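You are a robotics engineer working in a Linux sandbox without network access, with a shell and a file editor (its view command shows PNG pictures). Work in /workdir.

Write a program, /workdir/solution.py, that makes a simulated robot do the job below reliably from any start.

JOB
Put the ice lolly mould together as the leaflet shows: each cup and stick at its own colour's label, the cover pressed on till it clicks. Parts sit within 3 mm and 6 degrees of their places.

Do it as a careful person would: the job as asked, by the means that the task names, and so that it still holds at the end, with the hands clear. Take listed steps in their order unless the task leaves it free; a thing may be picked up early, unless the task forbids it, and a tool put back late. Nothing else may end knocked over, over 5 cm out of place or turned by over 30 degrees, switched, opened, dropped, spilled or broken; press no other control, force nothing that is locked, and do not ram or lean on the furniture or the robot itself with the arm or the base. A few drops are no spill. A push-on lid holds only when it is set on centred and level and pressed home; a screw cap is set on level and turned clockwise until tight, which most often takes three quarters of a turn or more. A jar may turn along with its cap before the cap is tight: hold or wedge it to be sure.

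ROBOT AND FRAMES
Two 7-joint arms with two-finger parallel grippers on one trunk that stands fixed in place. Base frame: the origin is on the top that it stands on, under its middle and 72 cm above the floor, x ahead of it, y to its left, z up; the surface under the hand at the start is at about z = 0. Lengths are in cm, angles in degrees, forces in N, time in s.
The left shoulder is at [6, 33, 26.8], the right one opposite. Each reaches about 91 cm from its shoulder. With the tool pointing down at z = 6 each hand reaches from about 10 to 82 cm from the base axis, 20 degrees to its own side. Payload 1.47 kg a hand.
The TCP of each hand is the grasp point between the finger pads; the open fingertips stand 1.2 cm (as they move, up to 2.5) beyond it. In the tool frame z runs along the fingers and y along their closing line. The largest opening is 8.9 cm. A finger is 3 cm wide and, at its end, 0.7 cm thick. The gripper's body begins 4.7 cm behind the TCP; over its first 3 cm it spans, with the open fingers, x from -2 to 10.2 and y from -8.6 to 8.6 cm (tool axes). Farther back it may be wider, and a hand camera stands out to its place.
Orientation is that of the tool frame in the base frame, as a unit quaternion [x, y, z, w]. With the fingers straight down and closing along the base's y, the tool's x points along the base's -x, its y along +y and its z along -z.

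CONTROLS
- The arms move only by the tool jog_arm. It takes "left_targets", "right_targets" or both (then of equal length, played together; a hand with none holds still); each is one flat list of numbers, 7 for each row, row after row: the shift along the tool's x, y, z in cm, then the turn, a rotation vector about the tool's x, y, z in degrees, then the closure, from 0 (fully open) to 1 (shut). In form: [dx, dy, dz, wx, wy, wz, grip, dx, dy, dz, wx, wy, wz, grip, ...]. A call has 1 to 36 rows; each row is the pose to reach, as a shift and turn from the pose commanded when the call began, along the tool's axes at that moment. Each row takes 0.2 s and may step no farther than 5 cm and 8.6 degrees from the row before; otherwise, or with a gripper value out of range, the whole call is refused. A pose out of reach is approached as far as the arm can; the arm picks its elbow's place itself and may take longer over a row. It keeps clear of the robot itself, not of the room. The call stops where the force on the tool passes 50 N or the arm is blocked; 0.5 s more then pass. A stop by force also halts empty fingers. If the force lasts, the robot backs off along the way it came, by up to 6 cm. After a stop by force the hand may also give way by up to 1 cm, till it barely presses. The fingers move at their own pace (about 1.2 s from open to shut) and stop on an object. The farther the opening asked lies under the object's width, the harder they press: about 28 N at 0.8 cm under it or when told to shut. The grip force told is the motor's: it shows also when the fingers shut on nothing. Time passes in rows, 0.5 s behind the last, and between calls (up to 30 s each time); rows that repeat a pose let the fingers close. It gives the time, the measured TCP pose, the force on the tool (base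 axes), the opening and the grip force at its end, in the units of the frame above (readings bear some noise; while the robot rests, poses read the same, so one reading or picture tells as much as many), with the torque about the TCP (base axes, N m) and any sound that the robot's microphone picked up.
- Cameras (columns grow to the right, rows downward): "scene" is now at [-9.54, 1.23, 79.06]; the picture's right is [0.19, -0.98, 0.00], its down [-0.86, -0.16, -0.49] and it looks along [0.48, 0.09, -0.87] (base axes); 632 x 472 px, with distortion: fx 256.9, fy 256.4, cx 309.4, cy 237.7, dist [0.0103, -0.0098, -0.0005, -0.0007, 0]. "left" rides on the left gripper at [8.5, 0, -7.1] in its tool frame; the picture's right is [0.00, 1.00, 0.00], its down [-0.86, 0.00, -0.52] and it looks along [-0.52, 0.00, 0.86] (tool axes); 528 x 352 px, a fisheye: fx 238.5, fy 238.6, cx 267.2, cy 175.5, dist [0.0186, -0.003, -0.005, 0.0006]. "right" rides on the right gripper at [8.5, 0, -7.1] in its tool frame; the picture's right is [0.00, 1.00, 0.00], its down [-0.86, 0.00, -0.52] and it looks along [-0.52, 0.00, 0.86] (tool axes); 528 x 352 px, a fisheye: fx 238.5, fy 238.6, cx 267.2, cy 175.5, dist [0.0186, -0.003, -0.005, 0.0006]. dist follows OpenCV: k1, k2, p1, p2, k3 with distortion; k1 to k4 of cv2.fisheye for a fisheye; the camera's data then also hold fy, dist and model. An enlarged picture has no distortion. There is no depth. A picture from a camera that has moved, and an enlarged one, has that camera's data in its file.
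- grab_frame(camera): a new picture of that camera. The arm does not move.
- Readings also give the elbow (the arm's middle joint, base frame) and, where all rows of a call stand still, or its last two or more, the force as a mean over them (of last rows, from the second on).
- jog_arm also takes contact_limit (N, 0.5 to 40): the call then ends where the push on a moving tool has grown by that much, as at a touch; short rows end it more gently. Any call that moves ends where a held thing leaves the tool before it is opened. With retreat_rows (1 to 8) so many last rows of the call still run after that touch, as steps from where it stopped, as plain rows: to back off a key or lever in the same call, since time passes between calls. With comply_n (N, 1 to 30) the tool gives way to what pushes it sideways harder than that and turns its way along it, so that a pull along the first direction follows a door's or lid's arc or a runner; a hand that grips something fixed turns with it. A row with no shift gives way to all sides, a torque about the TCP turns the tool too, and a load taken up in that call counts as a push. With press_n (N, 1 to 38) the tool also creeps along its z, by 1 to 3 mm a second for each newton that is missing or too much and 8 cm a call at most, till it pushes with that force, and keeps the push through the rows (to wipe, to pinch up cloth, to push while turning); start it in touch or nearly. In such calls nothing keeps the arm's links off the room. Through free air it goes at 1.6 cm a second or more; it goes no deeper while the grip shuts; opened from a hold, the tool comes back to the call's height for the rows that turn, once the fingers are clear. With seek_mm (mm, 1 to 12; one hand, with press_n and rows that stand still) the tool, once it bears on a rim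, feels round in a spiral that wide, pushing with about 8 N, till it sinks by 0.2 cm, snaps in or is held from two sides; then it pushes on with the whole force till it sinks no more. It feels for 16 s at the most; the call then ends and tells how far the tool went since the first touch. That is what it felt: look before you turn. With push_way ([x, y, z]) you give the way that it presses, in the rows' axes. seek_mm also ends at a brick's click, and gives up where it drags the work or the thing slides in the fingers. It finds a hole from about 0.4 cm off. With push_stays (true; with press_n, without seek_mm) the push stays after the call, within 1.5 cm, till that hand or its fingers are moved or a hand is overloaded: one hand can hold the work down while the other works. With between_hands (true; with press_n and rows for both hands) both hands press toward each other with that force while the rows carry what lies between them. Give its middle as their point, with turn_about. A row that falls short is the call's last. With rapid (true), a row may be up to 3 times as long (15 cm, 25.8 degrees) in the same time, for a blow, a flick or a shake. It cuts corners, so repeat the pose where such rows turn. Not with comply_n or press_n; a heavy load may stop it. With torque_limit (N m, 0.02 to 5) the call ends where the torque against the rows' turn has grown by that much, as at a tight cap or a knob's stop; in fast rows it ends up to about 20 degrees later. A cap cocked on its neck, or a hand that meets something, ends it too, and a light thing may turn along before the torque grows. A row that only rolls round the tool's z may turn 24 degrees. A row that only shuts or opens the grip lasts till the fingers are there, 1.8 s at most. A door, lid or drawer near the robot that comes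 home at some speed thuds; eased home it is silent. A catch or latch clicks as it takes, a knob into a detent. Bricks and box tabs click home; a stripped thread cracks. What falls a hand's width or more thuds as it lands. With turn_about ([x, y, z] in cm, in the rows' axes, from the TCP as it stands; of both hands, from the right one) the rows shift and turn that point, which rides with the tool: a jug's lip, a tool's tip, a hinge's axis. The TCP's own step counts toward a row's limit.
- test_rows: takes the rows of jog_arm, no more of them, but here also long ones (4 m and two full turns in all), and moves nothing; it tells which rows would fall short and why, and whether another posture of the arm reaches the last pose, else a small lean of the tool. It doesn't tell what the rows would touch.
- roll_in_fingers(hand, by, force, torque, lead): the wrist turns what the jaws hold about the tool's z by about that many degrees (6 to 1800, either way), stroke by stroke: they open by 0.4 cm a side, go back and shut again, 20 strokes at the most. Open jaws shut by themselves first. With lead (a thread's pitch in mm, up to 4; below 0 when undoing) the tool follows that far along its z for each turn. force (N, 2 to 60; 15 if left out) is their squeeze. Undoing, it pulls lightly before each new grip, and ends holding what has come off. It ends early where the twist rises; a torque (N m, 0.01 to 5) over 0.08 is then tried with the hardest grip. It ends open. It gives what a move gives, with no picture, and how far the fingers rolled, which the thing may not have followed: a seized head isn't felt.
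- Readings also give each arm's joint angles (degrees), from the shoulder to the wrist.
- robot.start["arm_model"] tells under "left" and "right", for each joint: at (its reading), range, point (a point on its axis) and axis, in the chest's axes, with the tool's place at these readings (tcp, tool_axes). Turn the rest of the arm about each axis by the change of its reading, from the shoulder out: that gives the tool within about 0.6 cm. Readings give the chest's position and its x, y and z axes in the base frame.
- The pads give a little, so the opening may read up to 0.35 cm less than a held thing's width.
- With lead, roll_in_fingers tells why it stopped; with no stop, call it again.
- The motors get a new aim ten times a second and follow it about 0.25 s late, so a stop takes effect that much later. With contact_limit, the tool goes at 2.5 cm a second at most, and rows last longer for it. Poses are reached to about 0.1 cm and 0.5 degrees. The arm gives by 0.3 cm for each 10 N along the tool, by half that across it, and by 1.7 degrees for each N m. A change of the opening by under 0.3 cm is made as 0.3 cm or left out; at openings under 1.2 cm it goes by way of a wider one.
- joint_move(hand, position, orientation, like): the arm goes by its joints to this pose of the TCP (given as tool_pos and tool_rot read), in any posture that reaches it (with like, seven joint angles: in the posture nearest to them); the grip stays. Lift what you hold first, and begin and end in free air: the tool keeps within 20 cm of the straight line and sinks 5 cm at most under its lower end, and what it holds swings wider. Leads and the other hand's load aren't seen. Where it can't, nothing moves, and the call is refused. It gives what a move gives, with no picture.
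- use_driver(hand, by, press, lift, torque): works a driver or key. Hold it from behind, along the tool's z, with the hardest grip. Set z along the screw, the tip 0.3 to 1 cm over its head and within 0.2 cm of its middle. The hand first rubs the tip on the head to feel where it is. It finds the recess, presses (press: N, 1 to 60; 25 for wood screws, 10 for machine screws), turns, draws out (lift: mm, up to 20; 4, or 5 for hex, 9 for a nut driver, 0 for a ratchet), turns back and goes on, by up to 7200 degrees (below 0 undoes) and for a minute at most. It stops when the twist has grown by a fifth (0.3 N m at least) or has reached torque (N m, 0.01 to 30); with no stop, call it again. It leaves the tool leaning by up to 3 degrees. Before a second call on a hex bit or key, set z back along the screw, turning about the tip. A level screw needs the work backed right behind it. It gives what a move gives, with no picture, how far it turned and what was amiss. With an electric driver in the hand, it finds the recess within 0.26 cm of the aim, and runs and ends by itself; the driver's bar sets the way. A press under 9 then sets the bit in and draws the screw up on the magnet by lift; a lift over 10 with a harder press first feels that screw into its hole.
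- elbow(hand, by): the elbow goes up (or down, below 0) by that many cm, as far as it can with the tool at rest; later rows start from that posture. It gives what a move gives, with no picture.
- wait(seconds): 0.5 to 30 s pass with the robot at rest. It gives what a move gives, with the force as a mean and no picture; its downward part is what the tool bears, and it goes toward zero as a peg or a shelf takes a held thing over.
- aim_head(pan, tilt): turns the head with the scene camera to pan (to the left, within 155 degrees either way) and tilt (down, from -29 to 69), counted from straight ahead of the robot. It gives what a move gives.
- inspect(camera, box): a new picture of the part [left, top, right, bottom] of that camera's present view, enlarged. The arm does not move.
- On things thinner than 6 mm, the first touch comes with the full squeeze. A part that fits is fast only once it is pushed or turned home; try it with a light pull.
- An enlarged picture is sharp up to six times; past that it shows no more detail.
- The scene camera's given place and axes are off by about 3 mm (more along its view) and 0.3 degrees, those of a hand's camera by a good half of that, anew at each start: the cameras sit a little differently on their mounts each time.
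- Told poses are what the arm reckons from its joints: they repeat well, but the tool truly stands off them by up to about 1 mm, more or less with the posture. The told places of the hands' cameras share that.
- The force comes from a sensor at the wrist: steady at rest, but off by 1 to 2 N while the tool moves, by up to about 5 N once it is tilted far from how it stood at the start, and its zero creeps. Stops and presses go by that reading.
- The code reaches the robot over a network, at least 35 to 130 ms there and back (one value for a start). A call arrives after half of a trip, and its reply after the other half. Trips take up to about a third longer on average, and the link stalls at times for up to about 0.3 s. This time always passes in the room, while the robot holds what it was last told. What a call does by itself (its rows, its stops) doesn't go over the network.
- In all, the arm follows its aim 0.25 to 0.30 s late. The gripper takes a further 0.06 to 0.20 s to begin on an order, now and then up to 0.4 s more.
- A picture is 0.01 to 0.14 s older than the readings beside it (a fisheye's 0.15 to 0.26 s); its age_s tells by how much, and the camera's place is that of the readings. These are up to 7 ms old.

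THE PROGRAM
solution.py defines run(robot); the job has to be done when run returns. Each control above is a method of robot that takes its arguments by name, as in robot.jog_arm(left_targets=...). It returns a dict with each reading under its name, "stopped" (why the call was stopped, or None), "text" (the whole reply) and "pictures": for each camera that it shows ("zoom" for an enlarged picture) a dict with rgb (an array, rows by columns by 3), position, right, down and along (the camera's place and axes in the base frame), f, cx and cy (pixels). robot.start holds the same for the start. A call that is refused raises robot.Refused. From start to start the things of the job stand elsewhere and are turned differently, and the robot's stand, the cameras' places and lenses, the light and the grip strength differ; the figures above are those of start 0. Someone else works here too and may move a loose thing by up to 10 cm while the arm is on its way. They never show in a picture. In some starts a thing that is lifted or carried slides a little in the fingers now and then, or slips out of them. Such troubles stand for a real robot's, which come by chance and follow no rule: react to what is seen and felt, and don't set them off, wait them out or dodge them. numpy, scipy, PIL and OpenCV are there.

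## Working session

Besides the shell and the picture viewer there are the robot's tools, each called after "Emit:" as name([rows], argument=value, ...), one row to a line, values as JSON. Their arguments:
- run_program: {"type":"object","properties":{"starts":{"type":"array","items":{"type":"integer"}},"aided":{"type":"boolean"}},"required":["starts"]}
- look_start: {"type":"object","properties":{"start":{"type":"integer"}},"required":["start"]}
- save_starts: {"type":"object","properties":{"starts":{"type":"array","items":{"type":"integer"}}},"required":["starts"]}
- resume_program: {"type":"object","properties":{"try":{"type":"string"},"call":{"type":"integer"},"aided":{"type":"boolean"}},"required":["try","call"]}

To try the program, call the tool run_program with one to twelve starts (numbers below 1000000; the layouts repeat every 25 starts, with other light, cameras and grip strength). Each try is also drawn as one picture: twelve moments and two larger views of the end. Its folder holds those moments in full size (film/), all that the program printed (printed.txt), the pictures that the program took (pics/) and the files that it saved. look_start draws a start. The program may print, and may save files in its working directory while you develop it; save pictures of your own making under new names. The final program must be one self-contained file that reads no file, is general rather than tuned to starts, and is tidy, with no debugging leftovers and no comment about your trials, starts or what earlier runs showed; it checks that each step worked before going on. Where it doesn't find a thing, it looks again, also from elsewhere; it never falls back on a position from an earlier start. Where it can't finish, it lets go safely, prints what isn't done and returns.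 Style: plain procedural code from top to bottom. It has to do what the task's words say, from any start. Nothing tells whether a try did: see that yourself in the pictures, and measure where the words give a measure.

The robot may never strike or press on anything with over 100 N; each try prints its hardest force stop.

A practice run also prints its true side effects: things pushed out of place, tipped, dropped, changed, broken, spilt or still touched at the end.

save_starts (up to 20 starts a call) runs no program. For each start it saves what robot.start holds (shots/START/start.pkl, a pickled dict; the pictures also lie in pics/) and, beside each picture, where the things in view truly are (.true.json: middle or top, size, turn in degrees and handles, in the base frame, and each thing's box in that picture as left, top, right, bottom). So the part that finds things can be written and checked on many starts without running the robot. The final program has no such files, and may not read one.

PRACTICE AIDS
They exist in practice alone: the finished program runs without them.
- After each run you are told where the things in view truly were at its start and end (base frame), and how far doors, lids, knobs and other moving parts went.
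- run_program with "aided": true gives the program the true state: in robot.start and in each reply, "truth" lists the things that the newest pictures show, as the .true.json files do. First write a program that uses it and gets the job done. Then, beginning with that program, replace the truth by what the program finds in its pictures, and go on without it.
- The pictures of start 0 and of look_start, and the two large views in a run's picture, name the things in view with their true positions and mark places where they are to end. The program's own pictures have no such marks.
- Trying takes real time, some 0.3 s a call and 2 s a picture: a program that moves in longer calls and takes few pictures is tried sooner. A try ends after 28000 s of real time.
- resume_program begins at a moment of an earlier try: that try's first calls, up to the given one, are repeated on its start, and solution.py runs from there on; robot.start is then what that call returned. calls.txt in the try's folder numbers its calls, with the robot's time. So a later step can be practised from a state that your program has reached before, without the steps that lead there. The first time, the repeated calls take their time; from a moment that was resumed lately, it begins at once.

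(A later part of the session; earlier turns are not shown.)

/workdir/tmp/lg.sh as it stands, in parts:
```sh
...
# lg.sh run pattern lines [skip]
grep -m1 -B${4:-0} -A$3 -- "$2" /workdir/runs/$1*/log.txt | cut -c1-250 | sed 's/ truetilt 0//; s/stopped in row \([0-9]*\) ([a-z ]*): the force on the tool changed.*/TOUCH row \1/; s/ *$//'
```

```bash
cd /workdir; sed -n '/^7[6-9] /,$p' runs/025_start213/log.txt | grep -v "locate .* \(stick\|cup\|stand\)" | cut -c1-220 | sed 's/ truetilt 0//' | head -120
```

```text
76 t155 joint_move right (35.91 -16.49 46.56 yaw -28.3 tilt 119.6) w 7.15 F [0.3, 0.1, 0.5] q [-5, -23, -4, 118, 56, 107, 46] dq 2  
77 t157 joint_move right (34.69 -28.60 60.59 yaw -42.2 tilt 155.9) w 7.15 F [-0.2, -0.5, 0.4] q [-10, -19, -3, 74, 27, 120, 46] dq 3  
78 t159 joint_move right (22.73 -39.08 74.04 yaw -69.2 tilt 149.8) w 7.15 F [-0.3, 0.0, 0.5] q [-18, -15, 0, 30, -2, 135, 46] dq 2  
79 t160 joint_move left (31.62 3.76 57.67 yaw -162.0 tilt 111.4) w 6.76 F [0.1, 0.7, -0.1] q [7, -32, 3, 116, 70, 90, -120] dq 2  
80 t162 joint_move left (32.86 19.87 66.05 yaw -137.4 tilt 146.1) w 6.76 F [0.4, 0.2, 0.1] q [-4, -24, 1, 73, 34, 112, -119] dq 3  
81 t164 joint_move left (22.60 39.13 74.06 yaw -96.7 tilt 149.9) w 6.76 F [-0.1, 0.1, 1.0] q [-15, -15, -1, 29, -3, 135, -119] dq 5  
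82 picture #18 scene zoom f 729
83 picture #19 scene zoom f 678
84 picture #20 scene zoom f 694
      locate rack (40.05 -3.61 -0.02 yaw -99.3 tilt 0.0) share 0.94 err -0.05 -0.11 -0.02 ang 0.3 1.0s
      locate rack (40.09 -3.63 -0.02 yaw -99.6 tilt 0.0) share 0.94 err -0.01 -0.13 -0.02 ang 0.6 1.1s
      locate rack (40.10 -3.62 -0.02 yaw -99.6 tilt 0.0) share 0.93 err -0.00 -0.12 -0.02 ang 0.6 0.8s
      locate cover (39.28 -4.58 6.98 yaw 80.6 tilt 0.0) share 0.41 err 8.58 -8.88 6.98 ang 10.4 0.2s
      locate cover (30.71 4.32 0.00 yaw -89.4 tilt 0.0) share 0.85 err 0.01 0.02 0.00 ang 0.4 0.7s
      locate cover (30.72 4.33 0.00 yaw -89.4 tilt 0.0) share 0.86 err 0.02 0.03 0.00 ang 0.4 0.7s
85 t174 joint_move left (39.89 28.53 64.92 yaw -125.8 tilt 160.0) w 6.76 F [-0.1, 0.0, -0.1] q [11, -12, -1, 60, -2, 113, -119] dq 1  
86 t176 joint_move left (42.69 8.83 47.39 yaw -153.7 tilt 170.1) w 6.76 F [0.1, 0.1, 0.1] q [34, -10, 0, 90, -1, 91, -120] dq 1  
87 t178 joint_move left (28.22 -4.09 25.99 yaw 180.0 tilt 180.0) w 6.76 F [0.2, 0.2, 0.1] q [60, -8, -1, 120, 0, 68, -121] dq 1  
88 picture #21 left wide f 238
      locate cover (30.70 4.32 0.01 yaw -89.0 tilt 0.0) share 0.93 err -0.00 0.02 0.01 ang 0.0 1.1s
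      ASKEW cover views 2 None share 0.00  0.2s
--- pick_up cover
89 t189 joint_move left (30.63 0.50 23.17 yaw -142.3 tilt 153.7) w 6.76 F [0.4, -0.2, -0.1] q [64, -23, -19, 144, 21, 45, -107] dq 1  
90 t191 joint_move left (30.64 7.31 16.74 yaw -88.7 tilt 135.1) w 6.76 F [0.2, -0.1, -0.8] q [70, -38, -39, 168, 40, 22, -92] dq 0  
91 t192 jog_arm left (30.65 7.30 16.75 yaw -88.9 tilt 135.2) w 7.56 F [0.3, 0.0, -0.4] q [70, -38, -39, 168, 40, 22, -92]   
92 picture #22 left wide f 238
      locate cover (30.86 4.35 0.01 yaw -89.0 tilt 0.0) share 0.92 err 0.16 0.05 0.01 ang 0.0 1.5s
      locate rack (40.29 -3.51 -0.01 yaw -99.2 tilt 0.0) share 0.95 err 0.19 -0.01 -0.01 ang 0.2 1.9s
93 t195 jog_arm left (30.78 7.34 13.08 yaw -88.7 tilt 135.1) w 7.56 F [0.4, 0.1, 0.3] q [83, -35, -52, 168, 48, 14, -103]   
94 t198 jog_arm left (30.81 7.36 7.71 yaw -88.7 tilt 135.1) w 7.56 F [0.5, -0.2, 0.2] q [109, -41, -79, 166, 54, -1, -118] guarded  
95 picture #23 left zoom f 312
      refit cover (30.81 4.39 0.05 yaw -89.0 tilt 0.0) share 0.90 moved 0.08 0.0 err 0.11 0.09 0.05 ang 0.0
      refit cover (30.81 4.39 0.05 yaw -89.0 tilt 0.0) share 0.89 moved 0.08 0.0 err 0.11 0.09 0.05 ang 0.0
96 t199 jog_arm left (30.82 7.36 7.80 yaw -88.8 tilt 135.2) w 7.56 F [0.5, 0.3, -0.1] q [109, -41, -79, 166, 54, 0, -118]   
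97 t201 jog_arm left (30.79 7.35 3.27 yaw -88.7 tilt 135.1) w 7.56 F [0.5, 0.0, 0.3] q [122, -54, -96, 165, 49, -14, -124] guarded  
98 t203 jog_arm left (30.71 7.37 3.28 yaw -88.8 tilt 135.2) w 5.6 F [0.3, 0.1, 0.5] q [122, -54, -96, 165, 49, -14, -124]   
99 t205 jog_arm left (30.66 7.33 17.86 yaw -88.9 tilt 135.2) w 5.6 F [0.3, 0.3, -0.9] q [66, -38, -36, 167, 39, 25, -90]   
--- put_in left
100 t207 joint_move left (26.98 1.66 17.72 yaw -99.5 tilt 135.1) w 5.6 F [0.2, 0.5, -1.4] q [94, -43, -56, 166, 13, 16, -72] dq 0  
--- check_grip left left
101 picture #24 left zoom f 224
      fit None (26.59 -1.35 14.50 yaw -99.2 tilt 0.4) share 0.89 step [0.   0.09 0.03] [-0.  -0.4  0.1] err 0.10 -0.03 -0.05 ang 0.7 truetilt 1
      fit None (26.60 -1.31 14.55 yaw -99.2 tilt 0.5) share 0.88 step [-0.04  0.    0.05] [ 0. -0. -0.] err 0.10 0.00 0.00 ang 0.7 truetilt 1
102 picture #25 left wide f 238
      locate rack (40.25 -3.51 -0.01 yaw -99.0 tilt 0.1) share 0.96 err 0.15 -0.01 -0.01 ang 0.1 1.4s
103 picture #26 left zoom f 199
      refit rack (40.24 -3.50 -0.00 yaw -99.1 tilt 0.1) share 0.99 moved 0.02 0.1 err 0.14 -0.00 -0.00 ang 0.1
      refit rack (40.24 -3.50 -0.00 yaw -99.1 tilt 0.1) share 0.99 moved 0.02 0.1 err 0.14 -0.00 -0.00 ang 0.1
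104 t210 jog_arm left (40.60 -0.61 17.66 yaw -99.4 tilt 135.5) w 5.6 F [0.2, 0.0, -1.6] q [121, -35, -87, 140, 15, 25, -82]   
105 t212 jog_arm left (40.61 -0.61 13.72 yaw -99.4 tilt 135.4) w 5.6 F [0.0, 0.0, -1.2] q [129, -38, -95, 141, 14, 20, -86] guarded  
106 t216 jog_arm left (40.63 -0.60 10.40 yaw -99.1 tilt 135.2) w 5.6 F [0.3, 0.3, 0.3] q [134, -41, -103, 141, 12, 16, -88] guarded stopped in row 13 (left hand): the force on the tool changed by as muc 
107 t217 jog_arm left (40.62 -0.60 10.39 yaw -99.6 tilt 135.2) w 7.64 F [0.2, 0.0, -0.3] q [134, -41, -102, 142, 12, 15, -88]   
108 t219 jog_arm left (40.57 -0.58 16.67 yaw -99.6 tilt 135.4) w 7.64 F [0.3, -0.3, -0.5] q [123, -36, -89, 141, 14, 23, -82]   
--- press_cover left
109 t221 jog_arm left (40.52 -0.59 16.72 yaw -99.5 tilt 135.3) w 0.0 F [0.3, 0.5, -0.3] q [123, -36, -89, 141, 14, 23, -82]   
110 t223 jog_arm left (40.25 -3.49 14.31 yaw -98.9 tilt 179.2) w 0.0 F [0.2, 0.0, 0.5] q [170, -22, -118, 117, -25, 55, -34]   
111 t226 jog_arm left (40.23 -3.43 11.49 yaw -98.8 tilt 179.5) w 0.0 F [0.3, 0.1, 0.7] q [166, -32, -112, 118, -37, 55, -26] guarded stopped in row 12 (left hand): the force on the tool changed by as muc 
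112 t227 jog_arm left (40.24 -3.55 11.53 yaw -98.8 tilt 179.3) w 0.0 F [0.2, 1.4, 4.2] q [166, -32, -113, 117, -37, 55, -26]  off [ 0.01 -0.12  0.29] [-0.  -0.2 -0. ]  
113 t228 jog_arm left (40.26 -3.57 11.51 yaw -98.8 tilt 179.3) w 0.0 F [-0.4, 1.9, 9.7] q [166, -32, -113, 117, -37, 55, -26]  off [ 0.03 -0.14  0.52] [-0.1 -0.2 -0. ]  
114 t229 jog_arm left (40.36 -3.64 11.39 yaw -98.9 tilt 179.2) w 0.0 F [0.1, 1.8, 11.9] q [166, -32, -113, 117, -38, 55, -26]  off [ 0.13 -0.21  0.65] [-0.2 -0.3 -0.2]  ['heard: snap']
115 t230 jog_arm left (40.37 -3.54 16.37 yaw -98.8 tilt 179.3) w 0.0 F [0.0, -0.1, 0.4] q [162, -28, -107, 114, -32, 61, -30]   
116 picture #27 left zoom f 222
--- check_place cover
      refit rack (40.76 -2.37 -0.00 yaw -99.2 tilt 0.1) share 0.90 moved 1.25 0.1 err 0.46 1.33 -0.00 ang 0.2
      fit None (40.63 -2.83 7.01 yaw -98.9 tilt 1.8) share 0.53 step [ 0.48 -0.04  0.01] [0.1 1.8 0.3] err 0.33 0.87 0.01 ang 1.8
## Trying again: the cover does not sit in its place.
--- mount cover
117 t232 joint_move left (53.62 10.97 34.54 yaw -72.4 tilt 170.2) w 0.0 F [0.1, 0.4, -0.4] q [124, -24, -85, 98, -24, 75, -30] dq 1  
118 t233 joint_move left (53.51 28.71 51.34 yaw -50.4 tilt 161.8) w 0.0 F [0.5, 0.4, -0.2] q [88, -22, -64, 81, -18, 90, -30] dq 1  
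119 t235 joint_move left (43.49 40.23 64.17 yaw -33.9 tilt 155.0) w 0.0 F [-0.2, 0.6, -0.3] q [50, -19, -42, 64, -11, 105, -30] dq 3  
120 t236 joint_move left (31.39 42.54 71.55 yaw -21.7 tilt 150.8) w 0.0 F [0.0, 0.4, -0.5] q [16, -18, -21, 47, -6, 120, -29] dq 0  
121 t238 joint_move left (22.67 39.03 73.99 yaw -13.2 tilt 149.8) w 0.0 F [0.1, 0.2, 0.1] q [-21, -16, 0, 31, 1, 134, -30] dq 1  
122 t240 joint_move right (43.09 -31.81 63.86 yaw -76.8 tilt 159.9) w 7.15 F [0.1, -0.4, 0.7] q [-4, -10, 5, 60, -1, 110, 77] dq 0  
123 t242 joint_move right (50.63 -15.27 43.79 yaw -87.0 tilt 170.1) w 7.15 F [0.5, -0.6, 0.8] q [3, -5, 18, 90, 0, 85, 108] dq 7  
124 t243 joint_move right (40.62 -2.43 20.45 yaw -99.1 tilt 179.8) w 7.15 F [0.5, -0.2, 0.5] q [13, 0, 29, 121, 0, 59, 140] dq 12  
125 picture #28 right zoom f 298
--- check_place cover
      refit rack (40.31 -3.22 0.05 yaw -99.3 tilt 0.0) share 0.84 moved 0.97 0.2 err 0.01 0.48 0.05 ang 0.3
      fit None (40.21 -3.59 6.95 yaw -99.3 tilt 0.3) share 0.84 step [ 0.38 -0.03 -0.11] [-0.3  0.1  0. ] err -0.09 0.11 -0.05 ang 0.4
126 t246 joint_move right (50.51 -15.84 35.73 yaw -119.2 tilt 179.8) w 7.15 F [0.2, -0.2, 0.2] q [3, 0, 18, 96, 0, 84, 140] dq 1  
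127 t247 joint_move right (48.47 -32.64 50.32 yaw -139.8 tilt 179.6) w 7.15 F [0.3, -0.1, 0.4] q [-7, 0, 8, 71, 0, 109, 140] dq 2  
128 t248 joint_move right (35.58 -43.77 61.18 yaw -160.5 tilt 180.0) w 7.15 F [0.0, -0.3, 0.6] q [-17, 0, -3, 45, 0, 135, 140] dq 3  
places {'cover': np.float64(0.0), 'orange cup': np.float64(-6.9), 'orange stick': np.float64(-6.9), 'green cup': np.float64(-2.3), 'green stick': np.float64(-2.3), 'purple cup': np.float64(2.3), 'purple stick': np.float6
## mounted 1 pictures 28 real 367 sim 248.5
```

```bash
cd /workdir && sed -n '1,/^27 /p' runs/025_start206/log.txt | grep -v "locate .* \(stick\|cup\)" | cut -c1-240 | sed 's/ truetilt 0//' | head -70
```

```text
      fit dark (46.18 -0.27 33.95 yaw 180.0 tilt 180.0) share 0.56 step [ 0.11 -0.17  0.17] [-0. -0.  0.] 
      fit dark (27.59 -37.19 36.26 yaw 180.0 tilt 180.0) share 0.54 step [-0.19  0.12  0.07] [-0. -0.  0.] 
      locate leaflet (46.28 -14.78 0.02 yaw -135.5 tilt 0.0) share 0.94 err 0.58 0.32 0.02 ang 0.5 1.2s
--- survey rack
1 t2 joint_move left (50.20 25.53 49.53 yaw -149.4 tilt 179.6) w 8.89 F [0.3, 0.4, 0.0] q [13, 4, -4, 66, 0, 109, -140] dq 8  
2 t4 joint_move left (35.81 43.72 61.08 yaw -119.7 tilt 179.9) w 8.89 F [0.1, -0.1, 0.0] q [-2, 0, -17, 45, 0, 135, -140] dq 18 off [ 0.14 -0.06 -0.04] [-0.1 -0.1 -0.2]  
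3 t6 joint_move right (28.40 -37.01 53.82 yaw -169.5 tilt 169.6) w 8.89 F [0.1, -0.2, 0.1] q [-47, -43, 14, 98, 12, 113, 140] dq 0  
4 t8 joint_move right (25.45 -39.34 66.83 yaw -165.8 tilt 159.7) w 8.89 F [0.0, 0.0, 0.3] q [-39, -29, 7, 64, 6, 124, 140] dq 0  
5 t9 joint_move right (21.37 -41.92 74.02 yaw -166.3 tilt 149.9) w 8.89 F [-0.8, 0.3, 0.4] q [-32, -15, 0, 30, 1, 135, 140] dq 2  
6 picture #1 scene zoom f 612
7 picture #2 scene zoom f 629
8 picture #3 scene zoom f 714
      locate rack (-3.13 -0.68 -0.00 yaw 0.5 tilt 0.0) share 0.31 err -31.53 7.42 -0.00 ang 42.5 1.4s
      locate rack (28.86 -7.76 -0.01 yaw -137.3 tilt 0.0) share 0.83 err 0.46 0.34 -0.01 ang 0.3 2.1s
      locate rack (28.87 -7.77 -0.01 yaw -137.3 tilt 0.0) share 0.82 err 0.47 0.33 -0.01 ang 0.3 0.9s
      locate wood stand (6.81 -11.88 -0.01 yaw -139.7 tilt 0.0) share 0.57  1.1s
      locate wood stand (6.75 -11.75 -0.01 yaw -140.2 tilt 0.0) share 0.50  1.0s
      locate cover (-1.26 0.15 1.95 yaw -1.5 tilt 180.0) share 0.33 err -16.06 -20.45 1.95 ang 180.0 0.8s
      locate cover (15.34 20.92 -0.00 yaw -142.2 tilt 0.0) share 0.84 err 0.54 0.32 -0.00 ang 0.2 1.0s
--- find_places
9 picture #4 scene zoom f 1447
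--- mount cover
--- pick_up cover
10 t22 joint_move left (30.25 12.78 61.16 yaw -179.4 tilt 179.7) w 8.89 F [-0.1, 0.0, -0.1] q [27, 0, 13, 45, 0, 135, -140] dq 13  
11 t24 joint_move right (29.03 -35.63 77.25 yaw -133.3 tilt 141.1) w 8.89 F [0.1, 0.0, 0.4] q [-13, -9, 2, 24, 4, 126, 132] dq 10  
12 t26 joint_move right (32.49 -24.17 80.82 yaw -99.5 tilt 131.6) w 8.89 F [0.6, 0.1, 0.2] q [-3, -6, 11, 23, 9, 115, 126] dq 29  
13 t27 joint_move right (48.76 -17.58 67.40 yaw -82.9 tilt 150.5) w 8.89 F [-1.3, -0.6, 1.6] q [4, 6, 16, 40, 2, 106, 106] dq 36 stopped (right hand): the force on the tool passed its limit at 50 N ( 
## Trying again: the right arm was stopped on its way: stopped (right hand): the force on the tool passed its limit at 50 N (the readings are from after the stop); the commanded pose is now the measured one.
--- mount cover
--- pick_up cover
14 t32 joint_move left (30.19 12.72 61.15 yaw -179.4 tilt 179.8) w 8.89 F [0.0, -0.2, -0.2] q [27, 0, 13, 45, 0, 135, -140] dq 13  
15 t35 joint_move right (46.21 7.41 47.42 yaw -33.7 tilt 163.2) w 8.89 F [0.3, 0.1, -0.1] q [33, 11, 13, 68, 0, 85, 79] dq 0  
16 t37 joint_move right (30.96 -8.23 19.66 yaw -45.6 tilt 137.9) w 8.89 F [0.3, 0.1, 0.3] q [34, 14, 5, 107, 7, 100, 79] dq 1  
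17 t38 joint_move right (27.40 6.30 16.31 yaw -4.1 tilt 158.6) w 8.89 F [-0.1, 0.4, -0.1] q [53, 16, 7, 105, 2, 79, 62] dq 1  
18 t40 joint_move right (15.41 20.90 16.47 yaw 37.7 tilt 179.8) w 8.89 F [-0.1, 0.1, 0.1] q [72, 18, 10, 105, -4, 57, 45] dq 2  
19 t42 jog_arm right (15.42 20.89 16.35 yaw 37.7 tilt 179.9) w 7.6 F [0.1, 0.1, 0.1] q [72, 18, 10, 105, -4, 57, 45]   
20 picture #5 right wide f 238
      locate cover (14.84 20.86 -0.01 yaw -142.5 tilt 0.0) share 0.83 err 0.04 0.26 -0.01 ang 0.5 1.2s
21 t44 jog_arm right (14.82 20.83 12.97 yaw 37.7 tilt 179.9) w 7.6 F [0.1, 0.1, 0.1] q [72, 21, 10, 107, -4, 52, 46]   
22 t47 jog_arm right (14.87 20.82 7.43 yaw 37.7 tilt 179.8) w 7.6 F [0.3, 0.0, 0.0] q [72, 26, 9, 110, -6, 45, 47] guarded  
23 picture #6 right zoom f 289
      refit cover (14.86 20.84 0.02 yaw -142.4 tilt 0.0) share 0.92 moved 0.04 0.1 err 0.06 0.24 0.02 ang 0.4
      refit cover (14.86 20.84 0.02 yaw -142.4 tilt 0.0) share 0.92 moved 0.04 0.1 err 0.06 0.24 0.02 ang 0.4
24 t48 jog_arm right (14.86 20.81 7.42 yaw 37.7 tilt 179.8) w 7.6 F [0.0, -0.1, 0.2] q [72, 26, 9, 110, -6, 45, 47]   
25 t50 jog_arm right (14.88 20.84 4.19 yaw 37.7 tilt 179.9) w 7.6 F [0.1, 0.1, 0.1] q [72, 29, 9, 110, -7, 41, 47] guarded off [0.03 0.   1.21] [0.1 0.1 0.1]  
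26 t52 jog_arm right (14.92 20.77 8.21 yaw 37.7 tilt 179.8) w 7.6 F [0.5, -0.3, -0.1] q [72, 25, 10, 110, -6, 46, 47]  off [ 0.07 -0.07  1.23] [ 0.1 -0.1  0.1]  
## Trying again: the fingers met something on their way to the cover.
27 t53 jog_arm right (14.94 20.76 16.18 yaw 37.7 tilt 179.8) w 7.6 F [0.3, 0.0, -0.1] q [71, 18, 11, 105, -4, 57, 46]  off [ 0.06 -0.03  1.22] [0.1 0.1 0.1]  
```

```bash
cd /workdir && wc -l src/*
```

```text
  189 src/p1_shapes.py
  193 src/p2_vision.py
  199 src/p3_finding.py
  381 src/p4_arms.py
  272 src/p5_looking.py
  427 src/p6_task.py
 1661 total
```

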